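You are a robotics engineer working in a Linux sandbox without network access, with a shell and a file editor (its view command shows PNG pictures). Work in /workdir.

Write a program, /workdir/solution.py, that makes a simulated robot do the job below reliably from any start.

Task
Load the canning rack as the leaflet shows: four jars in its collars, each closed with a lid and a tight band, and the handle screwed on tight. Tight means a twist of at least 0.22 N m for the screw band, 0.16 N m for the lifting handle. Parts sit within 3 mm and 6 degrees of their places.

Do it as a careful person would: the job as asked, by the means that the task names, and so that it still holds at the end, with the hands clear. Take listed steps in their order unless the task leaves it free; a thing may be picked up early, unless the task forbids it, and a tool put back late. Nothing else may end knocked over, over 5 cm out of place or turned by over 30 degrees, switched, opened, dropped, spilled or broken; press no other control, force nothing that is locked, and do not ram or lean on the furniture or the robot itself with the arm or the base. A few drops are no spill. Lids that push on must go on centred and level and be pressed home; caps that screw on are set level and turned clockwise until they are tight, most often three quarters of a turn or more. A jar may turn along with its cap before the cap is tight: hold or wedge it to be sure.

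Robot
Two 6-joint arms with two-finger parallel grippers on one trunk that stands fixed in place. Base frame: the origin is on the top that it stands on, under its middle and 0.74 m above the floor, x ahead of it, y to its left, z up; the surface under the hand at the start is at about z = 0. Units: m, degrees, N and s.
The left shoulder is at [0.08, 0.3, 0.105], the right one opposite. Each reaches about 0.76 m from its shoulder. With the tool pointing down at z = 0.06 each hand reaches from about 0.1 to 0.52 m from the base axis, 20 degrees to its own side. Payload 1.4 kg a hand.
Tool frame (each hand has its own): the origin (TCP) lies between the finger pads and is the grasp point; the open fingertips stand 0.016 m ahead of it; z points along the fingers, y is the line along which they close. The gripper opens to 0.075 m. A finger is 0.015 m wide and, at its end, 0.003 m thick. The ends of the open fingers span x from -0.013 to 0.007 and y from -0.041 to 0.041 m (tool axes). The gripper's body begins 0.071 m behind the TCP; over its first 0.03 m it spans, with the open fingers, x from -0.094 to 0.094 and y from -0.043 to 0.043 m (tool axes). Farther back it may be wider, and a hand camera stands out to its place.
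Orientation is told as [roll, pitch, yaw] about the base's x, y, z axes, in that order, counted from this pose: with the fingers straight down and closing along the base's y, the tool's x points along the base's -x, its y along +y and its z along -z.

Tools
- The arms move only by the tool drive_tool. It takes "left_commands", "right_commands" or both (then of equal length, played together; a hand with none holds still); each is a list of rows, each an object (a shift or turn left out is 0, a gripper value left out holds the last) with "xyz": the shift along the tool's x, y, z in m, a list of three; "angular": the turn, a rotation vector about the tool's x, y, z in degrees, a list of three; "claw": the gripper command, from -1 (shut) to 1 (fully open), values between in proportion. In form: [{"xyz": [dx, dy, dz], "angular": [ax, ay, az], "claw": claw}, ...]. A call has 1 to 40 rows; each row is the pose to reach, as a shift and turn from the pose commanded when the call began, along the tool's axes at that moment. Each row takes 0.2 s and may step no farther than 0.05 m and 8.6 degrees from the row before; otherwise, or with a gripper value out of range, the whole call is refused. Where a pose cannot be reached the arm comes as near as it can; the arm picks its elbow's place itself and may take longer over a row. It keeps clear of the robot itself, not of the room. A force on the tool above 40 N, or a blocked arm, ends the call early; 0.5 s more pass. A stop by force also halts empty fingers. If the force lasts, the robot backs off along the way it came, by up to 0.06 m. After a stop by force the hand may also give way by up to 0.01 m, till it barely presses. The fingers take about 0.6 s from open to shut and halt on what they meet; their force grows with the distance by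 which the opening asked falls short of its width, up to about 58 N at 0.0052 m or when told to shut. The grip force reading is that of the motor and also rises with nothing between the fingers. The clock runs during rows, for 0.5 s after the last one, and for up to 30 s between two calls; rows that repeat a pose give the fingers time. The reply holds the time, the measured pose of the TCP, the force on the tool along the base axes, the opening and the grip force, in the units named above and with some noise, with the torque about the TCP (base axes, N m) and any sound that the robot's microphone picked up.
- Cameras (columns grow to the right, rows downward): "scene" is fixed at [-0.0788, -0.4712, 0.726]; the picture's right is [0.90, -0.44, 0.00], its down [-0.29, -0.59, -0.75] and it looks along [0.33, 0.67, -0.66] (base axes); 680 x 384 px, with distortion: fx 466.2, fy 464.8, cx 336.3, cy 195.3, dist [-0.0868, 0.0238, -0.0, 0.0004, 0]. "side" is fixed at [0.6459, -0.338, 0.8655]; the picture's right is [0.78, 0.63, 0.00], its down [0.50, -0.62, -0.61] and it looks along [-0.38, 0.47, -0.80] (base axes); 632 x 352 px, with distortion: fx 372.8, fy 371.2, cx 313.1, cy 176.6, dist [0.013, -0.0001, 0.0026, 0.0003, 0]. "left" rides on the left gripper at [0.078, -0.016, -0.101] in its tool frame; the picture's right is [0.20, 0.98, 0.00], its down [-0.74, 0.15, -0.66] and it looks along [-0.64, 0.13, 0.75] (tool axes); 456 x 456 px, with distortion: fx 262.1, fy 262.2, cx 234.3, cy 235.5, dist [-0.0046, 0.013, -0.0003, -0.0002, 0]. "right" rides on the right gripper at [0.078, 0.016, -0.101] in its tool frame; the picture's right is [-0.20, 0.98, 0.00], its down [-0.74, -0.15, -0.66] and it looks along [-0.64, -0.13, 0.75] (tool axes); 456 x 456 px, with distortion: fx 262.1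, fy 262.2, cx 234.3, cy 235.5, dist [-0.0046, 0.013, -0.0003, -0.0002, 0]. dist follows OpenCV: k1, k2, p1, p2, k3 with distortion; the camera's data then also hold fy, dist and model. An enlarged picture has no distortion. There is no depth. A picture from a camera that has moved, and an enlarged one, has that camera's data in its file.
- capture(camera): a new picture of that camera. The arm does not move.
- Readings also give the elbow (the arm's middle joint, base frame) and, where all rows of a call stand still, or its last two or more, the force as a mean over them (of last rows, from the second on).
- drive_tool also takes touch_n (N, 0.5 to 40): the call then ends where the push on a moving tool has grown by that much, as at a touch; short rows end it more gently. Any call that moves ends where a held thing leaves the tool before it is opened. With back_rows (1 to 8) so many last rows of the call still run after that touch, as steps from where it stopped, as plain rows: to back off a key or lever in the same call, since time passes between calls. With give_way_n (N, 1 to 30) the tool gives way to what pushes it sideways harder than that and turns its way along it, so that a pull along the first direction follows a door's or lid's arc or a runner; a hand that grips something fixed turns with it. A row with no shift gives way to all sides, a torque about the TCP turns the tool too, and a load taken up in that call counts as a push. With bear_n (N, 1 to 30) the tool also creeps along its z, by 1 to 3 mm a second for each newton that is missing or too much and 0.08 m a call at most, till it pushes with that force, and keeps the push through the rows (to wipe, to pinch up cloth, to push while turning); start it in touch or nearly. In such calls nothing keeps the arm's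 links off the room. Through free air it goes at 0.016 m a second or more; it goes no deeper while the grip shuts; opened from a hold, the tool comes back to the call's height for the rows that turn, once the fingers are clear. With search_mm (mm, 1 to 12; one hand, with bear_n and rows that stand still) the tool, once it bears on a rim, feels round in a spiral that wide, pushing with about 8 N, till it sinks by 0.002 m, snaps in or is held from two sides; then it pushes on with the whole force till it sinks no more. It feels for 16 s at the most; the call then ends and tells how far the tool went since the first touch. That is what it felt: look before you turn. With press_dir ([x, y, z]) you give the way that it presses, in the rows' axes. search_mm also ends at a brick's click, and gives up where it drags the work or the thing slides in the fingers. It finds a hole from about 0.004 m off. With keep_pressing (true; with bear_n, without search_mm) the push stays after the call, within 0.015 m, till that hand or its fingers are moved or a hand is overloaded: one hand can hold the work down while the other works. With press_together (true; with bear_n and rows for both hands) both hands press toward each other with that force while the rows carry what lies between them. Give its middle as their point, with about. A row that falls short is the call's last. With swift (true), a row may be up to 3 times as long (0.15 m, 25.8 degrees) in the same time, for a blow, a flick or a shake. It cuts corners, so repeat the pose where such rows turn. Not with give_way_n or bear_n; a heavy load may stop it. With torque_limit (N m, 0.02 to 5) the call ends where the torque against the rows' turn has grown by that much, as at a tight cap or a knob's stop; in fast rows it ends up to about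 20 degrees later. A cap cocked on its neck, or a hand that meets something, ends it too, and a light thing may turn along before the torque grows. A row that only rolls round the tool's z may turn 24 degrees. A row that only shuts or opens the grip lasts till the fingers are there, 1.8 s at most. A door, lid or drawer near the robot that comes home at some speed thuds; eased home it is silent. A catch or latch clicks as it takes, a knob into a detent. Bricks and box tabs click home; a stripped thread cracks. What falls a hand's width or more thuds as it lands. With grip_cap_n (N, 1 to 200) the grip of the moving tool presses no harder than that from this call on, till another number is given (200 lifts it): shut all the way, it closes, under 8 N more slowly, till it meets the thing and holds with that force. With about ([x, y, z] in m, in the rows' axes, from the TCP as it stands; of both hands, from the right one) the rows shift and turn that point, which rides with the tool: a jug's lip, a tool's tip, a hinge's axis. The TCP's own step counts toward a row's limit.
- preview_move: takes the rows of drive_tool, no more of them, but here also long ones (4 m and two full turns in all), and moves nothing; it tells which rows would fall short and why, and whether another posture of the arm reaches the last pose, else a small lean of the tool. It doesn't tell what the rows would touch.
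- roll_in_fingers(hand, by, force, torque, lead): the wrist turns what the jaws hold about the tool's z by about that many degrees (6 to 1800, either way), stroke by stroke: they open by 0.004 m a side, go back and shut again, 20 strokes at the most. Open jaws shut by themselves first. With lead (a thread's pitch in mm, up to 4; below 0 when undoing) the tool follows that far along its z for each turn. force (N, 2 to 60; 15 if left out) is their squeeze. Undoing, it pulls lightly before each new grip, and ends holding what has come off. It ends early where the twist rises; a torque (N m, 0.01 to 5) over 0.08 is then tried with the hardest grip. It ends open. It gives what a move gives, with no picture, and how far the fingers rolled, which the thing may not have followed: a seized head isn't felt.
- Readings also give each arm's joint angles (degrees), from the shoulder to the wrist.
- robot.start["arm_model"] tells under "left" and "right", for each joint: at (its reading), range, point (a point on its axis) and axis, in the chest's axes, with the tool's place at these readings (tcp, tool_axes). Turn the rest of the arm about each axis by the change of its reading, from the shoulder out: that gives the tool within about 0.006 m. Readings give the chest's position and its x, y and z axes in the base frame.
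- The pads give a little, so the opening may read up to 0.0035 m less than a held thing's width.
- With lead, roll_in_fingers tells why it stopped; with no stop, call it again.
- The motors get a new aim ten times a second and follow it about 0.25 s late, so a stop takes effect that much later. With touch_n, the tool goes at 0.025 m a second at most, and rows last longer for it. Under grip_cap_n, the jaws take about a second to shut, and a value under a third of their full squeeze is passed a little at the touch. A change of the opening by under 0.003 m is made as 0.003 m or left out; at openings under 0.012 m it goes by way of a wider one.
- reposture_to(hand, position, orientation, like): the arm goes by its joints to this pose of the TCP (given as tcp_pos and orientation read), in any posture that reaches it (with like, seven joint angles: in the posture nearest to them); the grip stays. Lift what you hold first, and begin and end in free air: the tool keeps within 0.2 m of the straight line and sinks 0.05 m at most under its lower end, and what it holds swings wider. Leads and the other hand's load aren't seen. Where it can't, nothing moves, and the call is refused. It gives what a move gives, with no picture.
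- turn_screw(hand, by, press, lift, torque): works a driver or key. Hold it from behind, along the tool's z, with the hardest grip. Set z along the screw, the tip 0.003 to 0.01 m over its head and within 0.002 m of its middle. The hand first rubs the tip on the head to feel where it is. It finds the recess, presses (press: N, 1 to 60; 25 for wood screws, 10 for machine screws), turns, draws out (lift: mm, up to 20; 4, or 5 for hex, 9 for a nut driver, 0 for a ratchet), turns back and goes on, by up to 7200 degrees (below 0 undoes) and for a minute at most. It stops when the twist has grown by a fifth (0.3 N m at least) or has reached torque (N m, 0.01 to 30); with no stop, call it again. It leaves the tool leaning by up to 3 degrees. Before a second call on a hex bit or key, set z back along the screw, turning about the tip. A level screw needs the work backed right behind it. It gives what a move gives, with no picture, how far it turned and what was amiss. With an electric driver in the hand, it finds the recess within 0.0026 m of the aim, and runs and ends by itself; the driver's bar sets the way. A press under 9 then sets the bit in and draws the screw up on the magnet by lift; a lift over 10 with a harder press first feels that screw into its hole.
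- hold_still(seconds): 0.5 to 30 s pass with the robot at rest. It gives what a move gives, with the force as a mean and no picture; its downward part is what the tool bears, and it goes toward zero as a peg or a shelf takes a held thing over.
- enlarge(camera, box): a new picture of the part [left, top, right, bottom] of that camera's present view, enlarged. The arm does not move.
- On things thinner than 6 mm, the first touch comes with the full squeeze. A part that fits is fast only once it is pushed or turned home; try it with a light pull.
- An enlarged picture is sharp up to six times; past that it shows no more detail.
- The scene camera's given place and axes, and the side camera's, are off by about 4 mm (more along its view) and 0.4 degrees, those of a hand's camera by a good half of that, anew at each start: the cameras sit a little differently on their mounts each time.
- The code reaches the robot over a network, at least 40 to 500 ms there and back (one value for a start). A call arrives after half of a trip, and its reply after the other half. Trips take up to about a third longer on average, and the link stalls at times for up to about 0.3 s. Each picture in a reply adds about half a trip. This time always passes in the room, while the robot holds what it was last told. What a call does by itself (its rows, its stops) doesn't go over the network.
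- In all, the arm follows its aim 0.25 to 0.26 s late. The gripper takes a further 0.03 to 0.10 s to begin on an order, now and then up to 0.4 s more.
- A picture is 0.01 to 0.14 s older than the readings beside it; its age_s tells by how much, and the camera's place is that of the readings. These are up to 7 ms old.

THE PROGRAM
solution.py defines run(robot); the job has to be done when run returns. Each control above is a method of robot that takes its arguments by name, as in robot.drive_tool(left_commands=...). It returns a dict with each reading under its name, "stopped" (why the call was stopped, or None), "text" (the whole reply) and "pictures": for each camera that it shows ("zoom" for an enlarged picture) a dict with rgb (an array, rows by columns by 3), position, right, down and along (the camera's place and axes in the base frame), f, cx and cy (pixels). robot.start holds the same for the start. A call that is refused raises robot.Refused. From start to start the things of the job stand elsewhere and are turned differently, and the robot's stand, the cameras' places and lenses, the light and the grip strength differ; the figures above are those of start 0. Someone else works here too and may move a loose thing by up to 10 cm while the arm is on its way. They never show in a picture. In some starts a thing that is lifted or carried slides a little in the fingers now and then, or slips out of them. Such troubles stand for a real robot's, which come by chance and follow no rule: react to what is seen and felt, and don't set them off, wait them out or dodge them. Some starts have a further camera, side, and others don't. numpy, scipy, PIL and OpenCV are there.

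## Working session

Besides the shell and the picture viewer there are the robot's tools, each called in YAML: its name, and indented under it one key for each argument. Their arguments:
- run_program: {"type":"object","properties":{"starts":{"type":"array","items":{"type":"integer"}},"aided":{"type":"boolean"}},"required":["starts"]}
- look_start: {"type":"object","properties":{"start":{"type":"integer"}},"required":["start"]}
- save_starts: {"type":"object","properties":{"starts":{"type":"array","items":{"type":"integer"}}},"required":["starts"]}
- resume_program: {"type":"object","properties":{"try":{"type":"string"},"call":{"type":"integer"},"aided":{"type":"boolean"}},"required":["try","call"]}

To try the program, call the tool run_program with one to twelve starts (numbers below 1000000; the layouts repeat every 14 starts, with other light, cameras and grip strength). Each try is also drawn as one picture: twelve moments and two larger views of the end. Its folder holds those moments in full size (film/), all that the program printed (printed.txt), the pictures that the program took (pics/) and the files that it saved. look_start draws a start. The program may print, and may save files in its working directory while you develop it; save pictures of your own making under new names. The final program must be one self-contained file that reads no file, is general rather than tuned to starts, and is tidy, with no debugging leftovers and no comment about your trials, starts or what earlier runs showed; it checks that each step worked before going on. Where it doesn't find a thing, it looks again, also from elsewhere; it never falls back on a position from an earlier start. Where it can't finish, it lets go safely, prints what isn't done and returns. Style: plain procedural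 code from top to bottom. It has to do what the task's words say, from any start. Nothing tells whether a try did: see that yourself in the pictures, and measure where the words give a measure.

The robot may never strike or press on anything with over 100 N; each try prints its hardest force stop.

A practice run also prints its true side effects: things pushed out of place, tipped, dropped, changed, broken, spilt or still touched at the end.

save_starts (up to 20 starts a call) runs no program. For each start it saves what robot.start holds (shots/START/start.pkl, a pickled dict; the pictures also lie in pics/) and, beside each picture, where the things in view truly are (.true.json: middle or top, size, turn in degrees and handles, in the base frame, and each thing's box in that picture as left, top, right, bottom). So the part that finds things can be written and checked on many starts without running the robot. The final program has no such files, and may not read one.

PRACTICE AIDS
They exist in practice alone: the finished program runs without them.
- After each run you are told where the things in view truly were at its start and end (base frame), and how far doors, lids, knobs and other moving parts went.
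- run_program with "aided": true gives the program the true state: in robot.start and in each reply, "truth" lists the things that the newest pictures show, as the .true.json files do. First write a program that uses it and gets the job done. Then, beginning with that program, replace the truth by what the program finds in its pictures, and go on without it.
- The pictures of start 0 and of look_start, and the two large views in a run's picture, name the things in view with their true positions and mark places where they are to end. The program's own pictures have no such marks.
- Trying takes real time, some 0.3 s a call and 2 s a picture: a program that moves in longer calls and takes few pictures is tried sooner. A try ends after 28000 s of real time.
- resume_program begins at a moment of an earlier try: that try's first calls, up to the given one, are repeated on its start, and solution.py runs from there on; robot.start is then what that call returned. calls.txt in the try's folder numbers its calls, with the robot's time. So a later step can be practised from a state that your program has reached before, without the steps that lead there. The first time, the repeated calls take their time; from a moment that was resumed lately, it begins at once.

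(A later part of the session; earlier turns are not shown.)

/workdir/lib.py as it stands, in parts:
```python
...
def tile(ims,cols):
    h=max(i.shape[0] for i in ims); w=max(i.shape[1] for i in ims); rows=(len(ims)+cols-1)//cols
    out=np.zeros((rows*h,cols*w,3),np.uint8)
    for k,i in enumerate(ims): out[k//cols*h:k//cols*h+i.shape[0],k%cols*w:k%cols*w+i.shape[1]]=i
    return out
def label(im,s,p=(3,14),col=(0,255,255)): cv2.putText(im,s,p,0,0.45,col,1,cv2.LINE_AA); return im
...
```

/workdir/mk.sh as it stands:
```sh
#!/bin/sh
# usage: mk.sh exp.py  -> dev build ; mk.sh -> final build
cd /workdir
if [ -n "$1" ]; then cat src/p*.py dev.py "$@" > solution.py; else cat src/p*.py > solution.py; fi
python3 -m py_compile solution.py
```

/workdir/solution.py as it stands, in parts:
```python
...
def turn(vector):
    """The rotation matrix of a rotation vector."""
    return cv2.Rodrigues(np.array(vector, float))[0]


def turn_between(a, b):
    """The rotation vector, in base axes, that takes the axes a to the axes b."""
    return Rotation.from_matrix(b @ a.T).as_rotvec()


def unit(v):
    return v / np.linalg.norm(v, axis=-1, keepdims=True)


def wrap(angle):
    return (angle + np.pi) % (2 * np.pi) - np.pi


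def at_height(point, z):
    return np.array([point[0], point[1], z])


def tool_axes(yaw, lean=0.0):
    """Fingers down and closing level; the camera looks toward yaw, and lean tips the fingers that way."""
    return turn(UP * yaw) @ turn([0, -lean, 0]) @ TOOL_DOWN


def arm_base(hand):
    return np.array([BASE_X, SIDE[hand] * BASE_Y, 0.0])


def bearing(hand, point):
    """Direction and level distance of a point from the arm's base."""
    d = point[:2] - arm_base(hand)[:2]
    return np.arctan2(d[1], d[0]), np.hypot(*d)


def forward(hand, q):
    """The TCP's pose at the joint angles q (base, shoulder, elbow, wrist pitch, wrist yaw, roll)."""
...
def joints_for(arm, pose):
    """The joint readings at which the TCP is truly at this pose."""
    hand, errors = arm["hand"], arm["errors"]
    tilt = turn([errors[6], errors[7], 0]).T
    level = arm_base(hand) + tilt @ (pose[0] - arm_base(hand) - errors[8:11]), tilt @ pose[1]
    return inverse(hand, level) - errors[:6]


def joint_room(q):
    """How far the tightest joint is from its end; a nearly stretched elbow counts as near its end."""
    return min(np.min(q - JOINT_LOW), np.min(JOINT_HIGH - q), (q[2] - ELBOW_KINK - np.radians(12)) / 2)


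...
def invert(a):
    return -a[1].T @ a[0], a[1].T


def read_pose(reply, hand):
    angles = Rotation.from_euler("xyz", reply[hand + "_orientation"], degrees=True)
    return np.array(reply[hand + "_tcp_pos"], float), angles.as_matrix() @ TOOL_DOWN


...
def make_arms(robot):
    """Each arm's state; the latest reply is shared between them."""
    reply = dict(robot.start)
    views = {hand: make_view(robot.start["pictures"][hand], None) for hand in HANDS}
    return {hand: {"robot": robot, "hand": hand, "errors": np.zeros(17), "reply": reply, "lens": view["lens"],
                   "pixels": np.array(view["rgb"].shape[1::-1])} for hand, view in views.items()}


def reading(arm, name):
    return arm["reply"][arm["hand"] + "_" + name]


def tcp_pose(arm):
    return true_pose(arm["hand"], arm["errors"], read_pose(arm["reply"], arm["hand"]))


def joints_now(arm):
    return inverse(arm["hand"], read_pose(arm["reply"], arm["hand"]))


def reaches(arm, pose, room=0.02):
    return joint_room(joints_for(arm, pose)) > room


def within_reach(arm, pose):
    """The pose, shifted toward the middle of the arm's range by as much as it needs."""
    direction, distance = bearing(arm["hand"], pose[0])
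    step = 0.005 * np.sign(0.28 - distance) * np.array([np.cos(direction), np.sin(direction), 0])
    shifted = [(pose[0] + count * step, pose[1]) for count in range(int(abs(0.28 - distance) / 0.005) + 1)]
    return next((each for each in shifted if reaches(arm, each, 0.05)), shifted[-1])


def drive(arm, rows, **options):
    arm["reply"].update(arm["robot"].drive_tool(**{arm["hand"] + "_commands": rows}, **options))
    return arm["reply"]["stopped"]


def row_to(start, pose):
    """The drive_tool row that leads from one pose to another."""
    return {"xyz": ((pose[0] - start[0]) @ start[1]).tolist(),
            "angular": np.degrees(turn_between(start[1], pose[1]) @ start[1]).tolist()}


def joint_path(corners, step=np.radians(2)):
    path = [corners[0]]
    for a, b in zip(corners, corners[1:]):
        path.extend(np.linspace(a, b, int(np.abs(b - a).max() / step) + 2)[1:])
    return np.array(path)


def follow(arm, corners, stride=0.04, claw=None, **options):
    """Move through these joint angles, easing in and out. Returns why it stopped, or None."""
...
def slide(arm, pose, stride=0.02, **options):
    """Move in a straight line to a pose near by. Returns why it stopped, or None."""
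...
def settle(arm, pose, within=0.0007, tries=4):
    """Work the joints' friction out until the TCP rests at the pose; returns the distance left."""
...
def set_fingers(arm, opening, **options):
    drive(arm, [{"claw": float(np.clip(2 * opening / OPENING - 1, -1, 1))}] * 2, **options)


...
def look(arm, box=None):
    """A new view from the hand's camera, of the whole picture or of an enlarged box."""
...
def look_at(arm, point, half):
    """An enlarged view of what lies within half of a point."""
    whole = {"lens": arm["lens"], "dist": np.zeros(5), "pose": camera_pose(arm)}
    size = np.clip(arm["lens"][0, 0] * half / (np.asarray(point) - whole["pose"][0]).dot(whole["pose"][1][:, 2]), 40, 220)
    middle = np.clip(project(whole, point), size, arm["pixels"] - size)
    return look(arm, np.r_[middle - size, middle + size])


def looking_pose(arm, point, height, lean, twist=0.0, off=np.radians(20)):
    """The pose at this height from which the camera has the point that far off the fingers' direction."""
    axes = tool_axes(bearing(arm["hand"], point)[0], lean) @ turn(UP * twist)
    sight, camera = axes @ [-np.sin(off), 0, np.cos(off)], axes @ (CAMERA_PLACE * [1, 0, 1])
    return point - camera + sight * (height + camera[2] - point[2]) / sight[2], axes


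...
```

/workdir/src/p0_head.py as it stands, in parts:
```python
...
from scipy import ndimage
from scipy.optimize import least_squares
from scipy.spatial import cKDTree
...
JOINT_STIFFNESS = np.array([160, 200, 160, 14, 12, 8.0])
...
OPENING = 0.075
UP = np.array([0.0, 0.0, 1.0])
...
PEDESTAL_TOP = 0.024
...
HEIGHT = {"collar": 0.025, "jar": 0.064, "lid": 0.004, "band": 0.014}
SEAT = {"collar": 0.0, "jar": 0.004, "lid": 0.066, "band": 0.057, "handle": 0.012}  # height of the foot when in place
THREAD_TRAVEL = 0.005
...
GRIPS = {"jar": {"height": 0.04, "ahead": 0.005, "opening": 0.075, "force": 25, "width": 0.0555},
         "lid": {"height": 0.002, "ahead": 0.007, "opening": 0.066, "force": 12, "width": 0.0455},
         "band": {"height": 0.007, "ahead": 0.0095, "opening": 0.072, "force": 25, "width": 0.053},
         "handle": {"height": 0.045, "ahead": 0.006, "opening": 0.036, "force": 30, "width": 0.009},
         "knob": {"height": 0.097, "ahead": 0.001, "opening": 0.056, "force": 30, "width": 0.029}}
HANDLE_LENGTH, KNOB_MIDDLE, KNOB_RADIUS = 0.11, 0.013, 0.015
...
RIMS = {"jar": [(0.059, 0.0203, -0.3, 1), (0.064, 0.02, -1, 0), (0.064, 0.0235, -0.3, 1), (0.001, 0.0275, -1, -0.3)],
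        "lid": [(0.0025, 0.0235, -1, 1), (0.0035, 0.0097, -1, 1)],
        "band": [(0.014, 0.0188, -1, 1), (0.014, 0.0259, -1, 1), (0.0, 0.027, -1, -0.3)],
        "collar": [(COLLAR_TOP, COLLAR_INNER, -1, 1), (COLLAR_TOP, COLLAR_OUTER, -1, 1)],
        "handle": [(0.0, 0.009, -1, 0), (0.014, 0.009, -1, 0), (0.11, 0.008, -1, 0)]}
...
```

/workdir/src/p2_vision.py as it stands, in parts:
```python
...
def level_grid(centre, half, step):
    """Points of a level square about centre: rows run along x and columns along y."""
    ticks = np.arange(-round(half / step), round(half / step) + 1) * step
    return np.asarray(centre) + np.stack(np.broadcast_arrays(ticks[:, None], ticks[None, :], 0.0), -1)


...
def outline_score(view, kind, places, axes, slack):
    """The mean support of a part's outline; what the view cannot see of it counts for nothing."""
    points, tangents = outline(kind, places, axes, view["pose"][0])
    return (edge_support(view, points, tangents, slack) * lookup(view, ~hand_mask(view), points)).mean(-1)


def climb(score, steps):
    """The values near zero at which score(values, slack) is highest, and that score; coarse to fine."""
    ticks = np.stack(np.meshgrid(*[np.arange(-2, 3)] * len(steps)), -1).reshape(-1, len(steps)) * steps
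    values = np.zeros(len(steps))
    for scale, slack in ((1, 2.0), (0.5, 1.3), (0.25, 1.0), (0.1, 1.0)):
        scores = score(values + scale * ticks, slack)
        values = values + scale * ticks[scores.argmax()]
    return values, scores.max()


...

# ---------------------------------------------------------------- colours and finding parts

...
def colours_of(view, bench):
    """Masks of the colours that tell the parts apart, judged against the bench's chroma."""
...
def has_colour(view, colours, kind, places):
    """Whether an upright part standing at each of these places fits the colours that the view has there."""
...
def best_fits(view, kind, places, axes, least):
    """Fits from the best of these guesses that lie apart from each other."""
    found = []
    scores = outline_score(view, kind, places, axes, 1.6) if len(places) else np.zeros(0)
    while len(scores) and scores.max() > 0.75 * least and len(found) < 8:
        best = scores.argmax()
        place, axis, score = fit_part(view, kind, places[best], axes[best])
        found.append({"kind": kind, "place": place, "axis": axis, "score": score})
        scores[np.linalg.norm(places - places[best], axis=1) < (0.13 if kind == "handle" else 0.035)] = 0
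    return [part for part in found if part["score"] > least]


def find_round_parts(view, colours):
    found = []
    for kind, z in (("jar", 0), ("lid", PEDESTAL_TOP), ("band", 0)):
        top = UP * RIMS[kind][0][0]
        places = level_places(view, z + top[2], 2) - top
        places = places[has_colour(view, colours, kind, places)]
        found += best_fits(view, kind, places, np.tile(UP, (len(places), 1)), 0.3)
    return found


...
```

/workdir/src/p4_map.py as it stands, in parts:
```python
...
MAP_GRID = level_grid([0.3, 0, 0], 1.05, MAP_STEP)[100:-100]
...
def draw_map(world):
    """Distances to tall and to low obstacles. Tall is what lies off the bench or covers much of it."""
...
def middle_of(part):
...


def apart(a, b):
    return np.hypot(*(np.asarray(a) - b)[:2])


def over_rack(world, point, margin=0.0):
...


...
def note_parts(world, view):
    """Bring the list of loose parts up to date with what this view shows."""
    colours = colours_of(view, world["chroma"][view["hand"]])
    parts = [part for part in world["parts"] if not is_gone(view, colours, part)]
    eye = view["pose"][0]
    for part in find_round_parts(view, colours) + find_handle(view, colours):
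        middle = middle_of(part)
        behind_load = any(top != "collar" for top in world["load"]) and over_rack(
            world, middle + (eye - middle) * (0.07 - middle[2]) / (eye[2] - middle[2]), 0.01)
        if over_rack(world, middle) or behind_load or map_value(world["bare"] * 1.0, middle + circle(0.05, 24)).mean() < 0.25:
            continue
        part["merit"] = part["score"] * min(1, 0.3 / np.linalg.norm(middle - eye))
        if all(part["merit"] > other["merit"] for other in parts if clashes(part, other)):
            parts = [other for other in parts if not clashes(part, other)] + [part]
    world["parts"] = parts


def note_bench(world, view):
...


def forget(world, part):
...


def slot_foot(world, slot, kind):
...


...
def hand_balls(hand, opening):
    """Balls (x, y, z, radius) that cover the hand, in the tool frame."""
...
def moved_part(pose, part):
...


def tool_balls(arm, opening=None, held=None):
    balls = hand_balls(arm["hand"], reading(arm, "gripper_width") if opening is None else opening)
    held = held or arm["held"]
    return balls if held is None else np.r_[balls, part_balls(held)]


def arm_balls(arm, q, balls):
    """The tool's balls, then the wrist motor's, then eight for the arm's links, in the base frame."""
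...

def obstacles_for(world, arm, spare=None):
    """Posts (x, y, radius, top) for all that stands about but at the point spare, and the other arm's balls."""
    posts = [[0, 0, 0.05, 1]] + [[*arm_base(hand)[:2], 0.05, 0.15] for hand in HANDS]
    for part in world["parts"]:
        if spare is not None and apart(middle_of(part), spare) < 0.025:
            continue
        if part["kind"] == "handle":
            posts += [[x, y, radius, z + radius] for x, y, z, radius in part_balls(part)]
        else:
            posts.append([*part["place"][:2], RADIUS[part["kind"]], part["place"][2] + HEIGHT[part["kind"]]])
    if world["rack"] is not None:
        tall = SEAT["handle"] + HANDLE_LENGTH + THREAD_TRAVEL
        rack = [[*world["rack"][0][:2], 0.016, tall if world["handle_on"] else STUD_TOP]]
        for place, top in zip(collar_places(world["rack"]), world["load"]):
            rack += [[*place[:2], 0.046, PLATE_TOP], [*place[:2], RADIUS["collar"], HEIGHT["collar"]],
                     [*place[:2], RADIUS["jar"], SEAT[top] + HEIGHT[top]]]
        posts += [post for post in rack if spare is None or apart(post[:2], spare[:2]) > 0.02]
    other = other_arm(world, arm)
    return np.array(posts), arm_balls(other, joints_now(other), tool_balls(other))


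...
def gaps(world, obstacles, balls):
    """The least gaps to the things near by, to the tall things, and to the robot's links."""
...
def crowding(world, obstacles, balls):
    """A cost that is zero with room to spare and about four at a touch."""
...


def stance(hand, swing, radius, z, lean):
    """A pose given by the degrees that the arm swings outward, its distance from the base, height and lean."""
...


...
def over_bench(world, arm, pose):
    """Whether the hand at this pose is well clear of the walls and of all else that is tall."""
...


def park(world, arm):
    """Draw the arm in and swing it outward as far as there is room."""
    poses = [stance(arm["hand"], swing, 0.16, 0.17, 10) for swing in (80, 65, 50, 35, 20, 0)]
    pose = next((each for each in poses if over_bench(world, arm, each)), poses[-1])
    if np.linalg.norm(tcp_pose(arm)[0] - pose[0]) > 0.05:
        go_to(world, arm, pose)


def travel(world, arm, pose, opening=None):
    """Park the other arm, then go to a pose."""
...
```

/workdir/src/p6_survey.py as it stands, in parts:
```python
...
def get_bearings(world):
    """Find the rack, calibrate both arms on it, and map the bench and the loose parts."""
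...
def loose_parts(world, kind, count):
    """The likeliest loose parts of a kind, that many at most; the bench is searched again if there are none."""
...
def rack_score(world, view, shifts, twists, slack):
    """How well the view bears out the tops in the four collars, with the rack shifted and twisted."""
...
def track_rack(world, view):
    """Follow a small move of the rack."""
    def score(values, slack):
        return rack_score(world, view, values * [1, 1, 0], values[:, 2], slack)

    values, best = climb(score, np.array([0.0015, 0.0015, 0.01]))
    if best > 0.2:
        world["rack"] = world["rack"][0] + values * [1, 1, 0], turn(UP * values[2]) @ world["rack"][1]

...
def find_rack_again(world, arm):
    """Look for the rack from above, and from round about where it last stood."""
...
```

```bash
cd /workdir; python3 - <<'E'
p='src/p2_vision.py'; s=open(p).read()
a=s.index("def climb("); b=s.index("# ---------------------------------------------------------------- colours")
s=s[:a]+'''def climb(score, count, pixels):
    """The values, count of them, at which score(values, slack) is highest, and that score.

    The search goes from coarse to fine; a value of one stands for a move of about that many pixels.
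    """
    ticks = np.stack(np.meshgrid(*[np.arange(-2, 3)] * count), -1).reshape(-1, count)
    values, scale = np.zeros(count), 1.0
    while scale * pixels > 0.15:
        scores = score(values + scale * ticks, max(1.0, 1.2 * scale * pixels))
        values = values + scale * ticks[scores.argmax()]
        scale /= 2
    return values, scores.max()


def fit_part(view, part, shifts=np.eye(3)[:2], depth=False, swings=(), pivot=0.0):
    """The part fitted to the view from a close guess, with its score.

    It may move along shifts, with depth also toward the camera, and swing about the point pivot up its axis.
    """
    kind, axis = part["kind"], part["axis"]
    sight = part["place"] + axis * RIMS[kind][0][0] - view["pose"][0]
    pixel = np.linalg.norm(sight) / view["lens"][0, 0]
    step = max(1.5 * pixel, 0.001)
    shifts = np.array([step * shift for shift in shifts] + [0.012 * sight] * depth).reshape(-1, 3)
    swings = np.reshape(swings, (-1, 3)) * step / 0.05

    def placed(values):
        turned = unit(axis + values[..., len(shifts):] @ swings)
        return part["place"] + values[..., :len(shifts)] @ shifts + (axis - turned) * pivot, turned

    values, score = climb(lambda values, slack: outline_score(view, kind, *placed(values), slack),
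                          len(shifts) + len(swings), step / pixel)
    return {**part, **dict(zip(("place", "axis"), placed(values))), "score": score}


def fit_resting(view, part, depth=False):
    """fit_part for a part that stands or lies on something level."""
    if part["axis"][2] > 0.5:
        return fit_part(view, part, depth=depth)
    return fit_part(view, part, swings=np.cross(UP, part["axis"]), pivot=HANDLE_LENGTH / 2)


def upright(kind, place):
    return {"kind": kind, "place": np.asarray(place, float), "axis": UP}


'''+s[b:]
s=s.replace('''        place, axis, score = fit_part(view, kind, places[best], axes[best])
        found.append({"kind": kind, "place": place, "axis": axis, "score": score})
''','''        found.append(fit_resting(view, {"kind": kind, "place": places[best], "axis": axes[best]}))
''')
s=s.replace('''(("jar", 0), ("lid", PEDESTAL_TOP), ("band", 0))''','''(("jar", 0), ("lid", PEDESTAL_TOP), ("lid", 0), ("band", 0))''')
open(p,'w').write(s)

p='src/p6_survey.py'; s=open(p).read()
s=s.replace('''        return rack_score(world, view, values * [1, 1, 0], values[:, 2], slack)

    values, best = climb(score, np.array([0.0015, 0.0015, 0.01]))
    if best > 0.2:
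        world["rack"] = world["rack"][0] + values * [1, 1, 0], turn(UP * values[2]) @ world["rack"][1]''','''        return rack_score(world, view, values * [0.0015, 0.0015, 0], values[:, 2] * 0.015, slack)

    values, best = climb(score, 3, 2.0)
    if best > 0.2:
        world["rack"] = world["rack"][0] + values * [0.0015, 0.0015, 0], turn(UP * values[2] * 0.015) @ world["rack"][1]''')
open(p,'w').write(s)

p='src/p4_map.py'; s=open(p).read()
s=s.replace('''def obstacles_for(world, arm, spare=None):
    """Posts (x, y, radius, top) for all that stands about but at the point spare, and the other arm's balls."""''','''def obstacles_for(world, arm, spare=None, parked=False):
    """Posts (x, y, radius, top) for all but what stands at the point spare, and the other arm's balls."""''')
s=s.replace('''    return np.array(posts), arm_balls(other, joints_now(other), tool_balls(other))''','''    q = joints_for(other, parking_pose(world, other)) if parked else joints_now(other)
    return np.array(posts), arm_balls(other, q, tool_balls(other))''')
s=s.replace('''def park(world, arm):
    """Draw the arm in and swing it outward as far as there is room."""
    poses = [stance(arm["hand"], swing, 0.16, 0.17, 10) for swing in (80, 65, 50, 35, 20, 0)]
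    pose = next((each for each in poses if over_bench(world, arm, each)), poses[-1])
''','''def parking_pose(world, arm):
    """The arm drawn in and swung outward as far as there is room."""
    poses = [stance(arm["hand"], swing, 0.16, 0.17, 10) for swing in (80, 65, 50, 35, 20, 0)]
    return next((pose for pose in poses if over_bench(world, arm, pose)), poses[-1])


def park(world, arm):
    pose = parking_pose(world, arm)
''')
s=s.replace('''part["merit"] = part["score"] * min(1, 0.3 / np.linalg.norm(middle - eye))''','''unusual = part["kind"] == "lid" and middle[2] < PEDESTAL_TOP / 2
        part["merit"] = part["score"] * min(1, 0.3 / np.linalg.norm(middle - eye)) * (0.85 if unusual else 1)''')
open(p,'w').write(s)
E
cat > src/p7_carry.py <<'E'


# ---------------------------------------------------------------- choosing grips

LEANS = np.radians([0, 10, -10, 20, 28, 36])
ROLLS = np.radians(np.arange(-112, 113, 16))
HOVER = {"jar": 0.135, "lid": 0.118, "band": 0.118, "handle": 0.118}
COSTLY = 12


def grip_pose(part, axes):
    grip = GRIPS[part["kind"]]
    position = part["place"] + part["axis"] * grip["height"] - axes[:, 2] * grip["ahead"]
    return at_height(position, max(position[2], 0.0168)), axes


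def held_by(pose, part):
    """The part in the frame of a tool at this pose, whose axes are kept as those that hold it level."""
    return {**moved_part(invert(pose), part), "level": pose[1]}


def way_up(arm, pose, kind):
    """The highest pose straight above this one that the arm reaches, and the pose to hover at."""
    height = max(HOVER[kind], pose[0][2] + 0.04)
    above = [(at_height(pose[0], z), pose[1]) for z in np.linspace(height, pose[0][2] + 0.035, 7)]
    back = 0.5 * (height - pose[0][2]) * pose[1][:, 2] * [1, 1, 0] / pose[1][2, 2]
    return (next((each for each in above if reaches(arm, each, 0.04)), None),
            within_reach(arm, (at_height(pose[0] + back, height), pose[1])))


def pose_cost(world, arm, obstacles, pose, held):
    """How crowded and how strained the way down to a pose is, with open fingers and with the part in them."""
    room = joint_room(joints_for(arm, pose))
    above, hover = way_up(arm, pose, held["kind"]) if room > 0.05 else (None, None)
    if above is None:
        return np.inf
    balls = tool_balls(arm, GRIPS[held["kind"]]["opening"], held)
    way = joint_path([joints_for(arm, each) for each in (pose, above, hover)], np.radians(12))
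    costs = [crowding(world, obstacles, arm_balls(arm, q, balls)) for q in way[1:]]
    costs.append(crowding(world, obstacles, arm_balls(arm, way[0], hand_balls(arm["hand"], GRIPS[held["kind"]]["opening"]))))
    failures = sum(np.linalg.norm(pose[0] - other[0]) < 0.02 and np.linalg.norm(turn_between(pose[1], other[1])) < 0.5
                   for other in world["failed"])
    return max(costs) + max(1 - room / 0.2, 0) + 0.1 * abs(way[0][5]) + 5 * apart(above[0], hover[0]) + 1.5 * failures


def best_pose(world, arm, held, middle):
    """The least cost of having the held part level with its middle at a point, and the pose for that."""
    obstacles = obstacles_for(world, arm, middle, parked=True)
    yaw = bearing(arm["hand"], middle)[0] - np.arctan2(-held["level"][0, 1], held["level"][1, 1])
    poses = [(middle - axes @ middle_of(held), axes) for axes in (turn(UP * (yaw + roll)) @ held["level"] for roll in ROLLS)]
    return min(((pose_cost(world, arm, obstacles, pose, held), pose) for pose in poses), key=lambda choice: choice[0])


def grip_choices(world, part):
    """For each arm and lean: the arm, the cost of holding an upright part where it is, and the pose."""
    return [(arm, *best_pose(world, arm, held_by(grip_pose(part, tool_axes(0, lean)), part), part["place"]))
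            for arm in world["arms"].values() for lean in LEANS]


def next_errand(world, kind, slots):
    """The part to fetch next, the arm and pose to grip it with, and its slot; no slot means: bring it nearer."""
    parts = loose_parts(world, kind, len(slots))
    if not parts:
        raise RuntimeError(f"no further {kind} was found")
    sources = [grip_choices(world, part) for part in parts]
    targets = [grip_choices(world, upright(kind, slot_foot(world, slot, kind))) for slot in slots]
    leaning = np.tile((LEANS / np.radians(20)) ** 2 + 0.3 * (LEANS != 0), 2)
    errands = {}
    for i, source in enumerate(sources):
        lifting = leaning + [cost for _, cost, _ in source]
        for j, target in enumerate(targets):
            direct = lifting + [cost for _, cost, _ in target]
            detour = lifting.min() + min(leaning + [cost for _, cost, _ in target]) + (8 if kind == "lid" else 3)
            best = direct.argmin() if direct.min() <= detour else lifting.argmin()
            errands[i, j] = (min(direct.min(), detour, 1000), lifting[best] - leaning[best], leaning[best],
                             (parts[i], source[best][0], source[best][2], slots[j] if direct.min() <= detour else None))
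    pairs = zip(*linear_sum_assignment([[errands[i, j][0] for j in range(len(slots))] for i in range(len(parts))]))
    _, lifting, _, errand = min((errands[pair] for pair in pairs), key=lambda each: each[1] - 0.5 * each[2])
    if lifting > COSTLY:
        raise RuntimeError(f"no {kind} can be gripped without knocking something")
    return errand


def free_spot(world, arms, kind):
    """The roomiest place on the bench that these arms reach well."""
    room = np.minimum(np.minimum(world["to_low"], world["to_tall"] - 0.05), 0.12)
    for x, y, radius, top in obstacles_for(world, arms[0])[0]:
        room = np.minimum(room, np.hypot(MAP_GRID[..., 0] - x, MAP_GRID[..., 1] - y) - radius - min(top, 0.1) / 3)
    room = np.minimum(room, 0.09 if kind == "handle" else 0.065)
    for arm in arms:
        distance = np.linalg.norm(MAP_GRID - arm_base(arm["hand"]), axis=2)
        room -= 0.4 * np.maximum(distance - 0.41, 0) + 0.02 * np.abs(distance - 0.3) + (distance > 0.5)
    return MAP_GRID[np.unravel_index(room.argmax(), room.shape)]


# ---------------------------------------------------------------- picking up and setting down

def raised(pose, by):
    return pose[0] + UP * by, pose[1]


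def grip_holds(arm, name):
    return abs(reading(arm, "gripper_width") - GRIPS[name]["width"]) < 0.0045


def rise(arm, kind):
    """Go straight up and on to the hovering height. Returns why it stopped, or None."""
    now = tcp_pose(arm)
    above, hover = way_up(arm, now, kind)
    steps = [] if above is None else [(position, now[1]) for position in np.linspace(now[0], above[0], 4)[1:]]
    return follow(arm, [joints_for(arm, pose) for pose in steps + [hover]], 0.018)


def look_round(world, arm):
    view = look(arm)
    note_bench(world, view)
    note_parts(world, view)
    draw_map(world)
    return view


def let_slip(world, arm):
    """The part has left the fingers: open them and see where it went."""
    arm["held"] = None
    set_fingers(arm, OPENING)
    here = at_height(tcp_pose(arm)[0], 0)
    travel(world, arm, within_reach(arm, looking_pose(arm, here, 0.17, np.radians(15))))
    look_round(world, arm)


def pick_up(world, arm, part, pose):
    """Grip a loose part and lift it. Returns whether it is in the hand."""
    kind, grip = part["kind"], GRIPS[part["kind"]]
    held = held_by(pose, part)
    above, hover = way_up(arm, pose, kind)
    travel(world, arm, hover, grip["opening"])
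    view = look(arm)
    if not over_rack(world, part["place"]):
        forget(world, part)
        note_bench(world, view)
        note_parts(world, view)
        draw_map(world)
        part = next((other for other in world["parts"] if other["kind"] == kind and apart(other["place"], part["place"]) < 0.01), None)
    world["failed"].append(pose)
    if part is None or pose_cost(world, arm, obstacles_for(world, arm, middle_of(part)), pose, held) > 2 * COSTLY:
        return False
    clear = part["place"][2] + HEIGHT.get(kind, 0.01) + 0.027 - pose[0][2]
    slide(arm, above)
    slide(arm, raised(grip_pose(part, pose[1]), clear))
    seen = fit_resting(look_at(arm, middle_of(part), 0.07 if kind == "handle" else 0.045), part, kind != "jar")
    if seen["score"] > 0.25:
        twist = np.cross(part["axis"], seen["axis"])[2]
        pose = grip_pose(seen, turn(UP * twist) @ pose[1])
        settle(arm, raised(pose, clear))
        slide(arm, pose, touch_n=7)
        if tcp_pose(arm)[0][2] < pose[0][2] + 0.004:
            settle(arm, pose, 0.0012, 2)
            held = held_by(tcp_pose(arm), seen)
            set_fingers(arm, 0, grip_cap_n=grip["force"])
            if grip_holds(arm, kind):
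                forget(world, part)
                arm["held"] = held
                if not rise(arm, kind) and grip_holds(arm, kind):
                    world["failed"].pop()
                    return True
                let_slip(world, arm)
                return False
            set_fingers(arm, grip["opening"])
    rise(arm, kind)
    forget(world, part)
    look_round(world, arm)
    return False


def measure_held(arm):
    """See where exactly an upright part sits in the fingers."""
    pose = tcp_pose(arm)
    part = moved_part(pose, arm["held"])
    seen = fit_part(look_at(arm, part["place"] + 0.6 * UP * HEIGHT[part["kind"]], 0.045), part, depth=True)
    if seen["score"] > 0.25:
        arm["held"] = moved_part(invert(pose), seen)


def lower(arm, pose, clear):
    """Come to rest that far above a pose, then go down till it touches. Returns the height left."""
    slide(arm, raised(pose, clear), 0.015)
    settle(arm, raised(pose, clear), 0.0005)
    slide(arm, raised(pose, -0.003), touch_n=6)
    return tcp_pose(arm)[0][2] - pose[0][2]


def let_go(arm):
    """Open the fingers and go up. Returns the part as it was left."""
    part = moved_part(tcp_pose(arm), arm["held"])
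    arm["held"] = None
    set_fingers(arm, min(GRIPS[part["kind"]]["width"] + 0.016, OPENING))
    rise(arm, part["kind"])
    return part


def set_aside(world, arm, taker):
    """Set the held part down on a free spot of the bench where the arm taker reaches it."""
    held = arm["held"]
    level = middle_of(moved_part((np.zeros(3), held["level"]), {**held, "place": np.zeros(3)}))
    height = level[2] + 0.009 if held["kind"] == "handle" else 0
    cost, pose = best_pose(world, arm, held, at_height(free_spot(world, [arm, taker], held["kind"]), height))
    if cost > COSTLY:
        cost, pose = best_pose(world, arm, held, at_height(free_spot(world, [arm], held["kind"]), height))
    above, hover = way_up(arm, pose, held["kind"])
    if travel(world, arm, hover) or not grip_holds(arm, held["kind"]):
        return let_slip(world, arm)
    slide(arm, above or hover)
    lower(arm, pose, 0.02)
    world["parts"].append({**let_go(arm), "merit": 0})
    look_round(world, arm)


def look_into_slot(world, arm, slot, hover):
    """What is topmost in the slot, seen from beside it so that the held part hides none of it; or None."""
    sides = [within_reach(arm, (hover[0] + side * 0.06 * hover[1][:, 1] - 0.012 * hover[1][:, 0] * [1, 1, 0], hover[1]))
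             for side in (-1, 1)]
    obstacles, balls = obstacles_for(world, arm, parked=True), tool_balls(arm)
    pose = min(sides, key=lambda side: crowding(world, obstacles, arm_balls(arm, joints_for(arm, side), balls))
               + 10 * apart(side[0], world["rack"][0]) - 30 * abs((side[0] - hover[0]) @ hover[1][:, 1]))
    if travel(world, arm, pose):
        return None
    track_rack(world, look(arm))
    top = upright(world["load"][slot], slot_foot(world, slot, world["load"][slot]))
    seen = fit_resting(look_at(arm, top["place"] + UP * HEIGHT[top["kind"]], 0.045), top)
    return seen if seen["score"] > 0.28 else None


def put_in_slot(world, arm, slot):
    """Put the held part into its place in the rack. Returns whether it is seen to sit there."""
    kind, under = arm["held"]["kind"], world["load"][slot]
    seat = SEAT[kind] + (THREAD_TRAVEL if kind == "band" else 0)
    for _ in range(4):
        cost, pose = best_pose(world, arm, arm["held"], at_height(slot_foot(world, slot, kind), seat))
        if cost > COSTLY:
            break
        above, hover = way_up(arm, pose, kind)
        below = look_into_slot(world, arm, slot, hover)
        if not grip_holds(arm, kind):
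            let_slip(world, arm)
            return False
        if below is None:
            find_rack_again(world, arm)
            continue
        slide(arm, hover)
        measure_held(arm)
        pose = at_height(below["place"], seat) - pose[1] @ arm["held"]["place"], pose[1]
        slide(arm, above)
        left = lower(arm, pose, SEAT[under] + HEIGHT[under] + 0.006 - seat)
        if kind == "jar" and 0.003 < left < 0.015:
            slide(arm, raised(pose, -0.003), touch_n=14)
            left = tcp_pose(arm)[0][2] - pose[0][2]
        if left < (0.008 if kind == "jar" else 0.004):
            let_go(arm)
            return sits_in_slot(world, arm, slot, upright(kind, at_height(below["place"], seat)))
        world["failed"].append(pose)
        rise(arm, kind)
    set_aside(world, arm, nearer_arm(world, world["rack"][0]))
    return False


def sits_in_slot(world, arm, slot, part):
    """Check a part that was just let go. One that sits askew is listed as loose, to be taken again."""
    view = look_at(arm, part["place"] + UP * HEIGHT[part["kind"]], 0.06)
    places = level_grid(part["place"], 0.015, 0.001).reshape(-1, 3)
    best = places[outline_score(view, part["kind"], places, UP, 4).argmax()]
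    seen = fit_part(view, upright(part["kind"], best), depth=part["kind"] != "jar")
    colours = colours_of(view, world["chroma"][arm["hand"]])
    if seen["score"] < 0.25 or not has_colour(view, colours, part["kind"], seen["place"]):
        look_round(world, arm)
        return False
    if apart(seen["place"], part["place"]) > 0.003 or seen["place"][2] > part["place"][2] + 0.004:
        world["parts"].append({**seen, "merit": 2})
        return False
    world["load"][slot] = part["kind"]
    return True


def nearer_arm(world, point):
    return min(world["arms"].values(), key=lambda arm: bearing(arm["hand"], point)[1])


def fill_slots(world, kind, under):
    """Put a part of this kind on what is under it in each of the four collars; bands are screwed tight."""
    for _ in range(20):
        slots = [slot for slot, top in enumerate(world["load"]) if top == under]
        if not slots:
            return
        part, arm, pose, slot = next_errand(world, kind, slots)
        if not pick_up(world, arm, part, pose):
            continue
        if slot is None:
            set_aside(world, arm, nearer_arm(world, world["rack"][0]))
        elif put_in_slot(world, arm, slot) and kind == "band":
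            screw_band(world, slot)
    raise RuntimeError(f"a {kind} would not go into its place")
E
sed -i 's/from scipy.optimize import least_squares/from scipy.optimize import least_squares, linear_sum_assignment/' src/p0_head.py
cat > src/p8_screw.py <<'E'


# ---------------------------------------------------------------- screwing

def turning_range(world, arm, centre, opening):
    """The yaws from and to which the upright hand can turn clockwise about a point in one stroke."""
    obstacles, balls = obstacles_for(world, arm, centre, parked=True), hand_balls(arm["hand"], opening)
    yaws = bearing(arm["hand"], centre)[0] + np.radians(np.arange(130, -131, -5))
    good = []
    for yaw in yaws:
        q = joints_for(arm, (centre, tool_axes(yaw)))
        near, _, links = gaps(world, obstacles, arm_balls(arm, q, balls)) if joint_room(q) > 0.06 else (-1, 0, -1)
        good.append(near > 0.004 and links > 0)
    labels, count = ndimage.label(good)
    run = yaws[labels == 1 + np.argmax(np.bincount(labels)[1:])] if count else yaws[:1]
    return run[0], run[-1]


def turner_for(world, centre, opening):
    """The arm with the longest stroke about a point, and that stroke's first and last yaw."""
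    arm, first, last = max(((arm, *turning_range(world, arm, centre, opening)) for arm in world["arms"].values()),
                           key=lambda choice: choice[1] - choice[2] - bearing(choice[0]["hand"], centre)[1])
    if first - last < np.radians(35):
        raise RuntimeError("no hand has room to turn at the rack")
    return arm, first, last


def yaw_now(arm):
    """The hand's yaw, counted so that it does not jump within the wrist's range."""
    position, axes = tcp_pose(arm)
    direction = bearing(arm["hand"], position)[0]
    return direction + wrap(np.arctan2(-axes[0, 1], axes[1, 1]) - direction)


def turn_about(arm, centre, yaw, step=7.0, **options):
    """Turn the hand about the vertical through centre to this yaw. Returns why it stopped, or None."""
    start, (position, axes) = read_pose(arm["reply"], arm["hand"]), tcp_pose(arm)
    angle = yaw - yaw_now(arm)
    spins = [turn(UP * each) for each in np.linspace(0, angle, min(int(abs(np.degrees(angle)) / step) + 2, 41))[1:]]
    poses = [(centre + spin @ (position - centre), spin @ axes) for spin in spins]
    return drive(arm, [row_to(start, forward(arm["hand"], joints_for(arm, pose))) for pose in poses], **options)


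def pushing(arm, pose, force):
    """The pose to command so that the soft joints, held at this pose, push with that force."""
    q = joints_for(arm, pose)
    tip = forward(arm["hand"], q)[0]
    torques = np.array([(forward(arm["hand"], q + 1e-5 * joint)[0] - tip) @ force / 1e-5 for joint in np.eye(6)])
    return forward(arm["hand"], q + torques / JOINT_STIFFNESS)


def wedge_and_turn(arm, angle):
    """Turn the gripped band while its jar is pressed down and wedged sideways in the collar.

    Returns the greatest twist that was felt.
    """
    position, axes = tcp_pose(arm)

    def command(spin, side):
        turned = turn(-UP * spin) @ axes
        return pushing(arm, (position, turned), turned[:, 0] * side)

    drive(arm, [{}] * 6, bear_n=30)
    stages = [(0, 0)] + [(spin, 5) for spin in np.linspace(0, angle, 5)] + [(angle, 0)]
    twists = []
    for before, after in zip(stages, stages[1:]):
        rows = [row_to(command(*before), command(*stage)) for stage in np.linspace(before, after, 6)[1:]]
        if drive(arm, rows, bear_n=30 if after[1] else 15):
            break
        twists.append(reading(arm, "moment")[2])
    drive(arm, [{}] * 6, bear_n=2)
    return max(twists, default=0)


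def screw_band(world, slot):
    """Run the band that was set on a jar down its thread and tighten it."""
    band = upright("band", slot_foot(world, slot, "band") + UP * THREAD_TRAVEL)
    arm, first, last = turner_for(world, band["place"] + UP * 0.012, 0.068)
    for attempt in range(3):
        pose = band["place"] + UP * 0.0125, tool_axes(first)
        above, hover = way_up(arm, pose, "band")
        travel(world, arm, hover, 0.068)
        seen = fit_resting(look_at(arm, band["place"] + UP * 0.014, 0.045), band)
        if seen["score"] > 0.3:
            break
        find_rack_again(world, arm)
        band = upright("band", slot_foot(world, slot, "band") + UP * THREAD_TRAVEL)
        arm, first, last = turner_for(world, band["place"] + UP * 0.012, 0.068)
    else:
        raise RuntimeError("a band was lost from sight")
    band, turned = seen, 0
    slide(arm, above or hover)
    lower(arm, (band["place"] + UP * 0.0155, pose[1]), 0.025)
    while turned < np.radians(1300):
        band = fit_resting(look_at(arm, band["place"] + UP * 0.014, 0.04), band, True)
        if band["score"] < 0.25:
            break
        height = band["place"][2] - SEAT["band"]
        settle(arm, (at_height(band["place"], SEAT["band"] + 0.0155 + 0.4 * height), tool_axes(first)))
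        seated = turned > np.radians(530)
        set_fingers(arm, 0, grip_cap_n=200 if seated else 25)
        if not grip_holds(arm, "band"):
            break
        tight = seated and wedge_and_turn(arm, min(first - last, np.radians(48))) > 0.15
        if not tight:
            drive(arm, [{}] * 3, bear_n=12)
            turn_about(arm, band["place"], max(last, first - max(np.radians(540) - turned, np.radians(120))), bear_n=12)
        turned += first - yaw_now(arm)
        set_fingers(arm, 0.068)
        if tight and height < 0.0025:
            rise(arm, "band")
            return
        turn_about(arm, band["place"], first, 7.8)
        band["place"] = at_height(band["place"], SEAT["band"] + max(height - (first - last) / (2 * np.pi) * 0.004, 0))
    set_fingers(arm, 0.068)
    rise(arm, "band")
    raise RuntimeError("a band would not screw down")
E
cat > src/p9_run.py <<'E'


# ---------------------------------------------------------------- the job

def make_world(robot):
    world = {"arms": make_arms(robot), "rack": None, "calibrated": False, "views": [], "chroma": {}, "parts": [],
             "bare": np.zeros(MAP_GRID.shape[:2], bool), "load": ["collar"] * 4, "handle_on": False, "failed": []}
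    world["to_tall"] = world["to_low"] = np.zeros(MAP_GRID.shape[:2])
    return world


def run(robot):
    world = make_world(robot)
    get_bearings(world)
    fill_slots(world, "jar", "collar")
    fill_slots(world, "lid", "jar")
    fill_slots(world, "band", "lid")
E
./mk.sh && python3 -m pyflakes solution.py; wc -l solution.py
```

```text
1590 solution.py
python3.13: No module named pyflakes
```

```bash
cd /workdir; ls; ls src; wc -l src/*; cat mk.sh
```

```text
__pycache__
dev.py
exp.py
geo.py
grid0.py
kin0.py
layouts.pkl
lib.py
lib0.py
mk.sh
mont.py
pics
runs
shots
show.py
solution.py
src
start0
t1.py
t10.py
t11.py
t12.py
t13.py
t14.py
t15.py
t16.py
t17.py
t18.py
t19.py
t2.py
t20.py
t21.py
t22.py
t23.py
t24.py
t25.py
t26.py
t27.py
t28.py
t29.py
t3.py
t30.py
t31.py
t32.py
t33.py
t34.py
t35.py
t4.py
t5.py
t6.py
t7.py
t8.py
t9.py
tmp
p0_head.py
p1_kin.py
p2_vision.py
p3_motion.py
p4_map.py
p5_calib.py
p6_survey.py
p7_carry.py
p8_screw.py
p9_run.py
   64 src/p0_head.py
  108 src/p1_kin.py
  388 src/p2_vision.py
  134 src/p3_motion.py
  263 src/p4_map.py
   76 src/p5_calib.py
  123 src/p6_survey.py
  300 src/p7_carry.py
  117 src/p8_screw.py
   17 src/p9_run.py
 1590 total
#!/bin/sh
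# usage: mk.sh exp.py  -> dev build ; mk.sh -> final build
cd /workdir
if [ -n "$1" ]; then cat src/p*.py dev.py "$@" > solution.py; else cat src/p*.py > solution.py; fi
python3 -m py_compile solution.py
```

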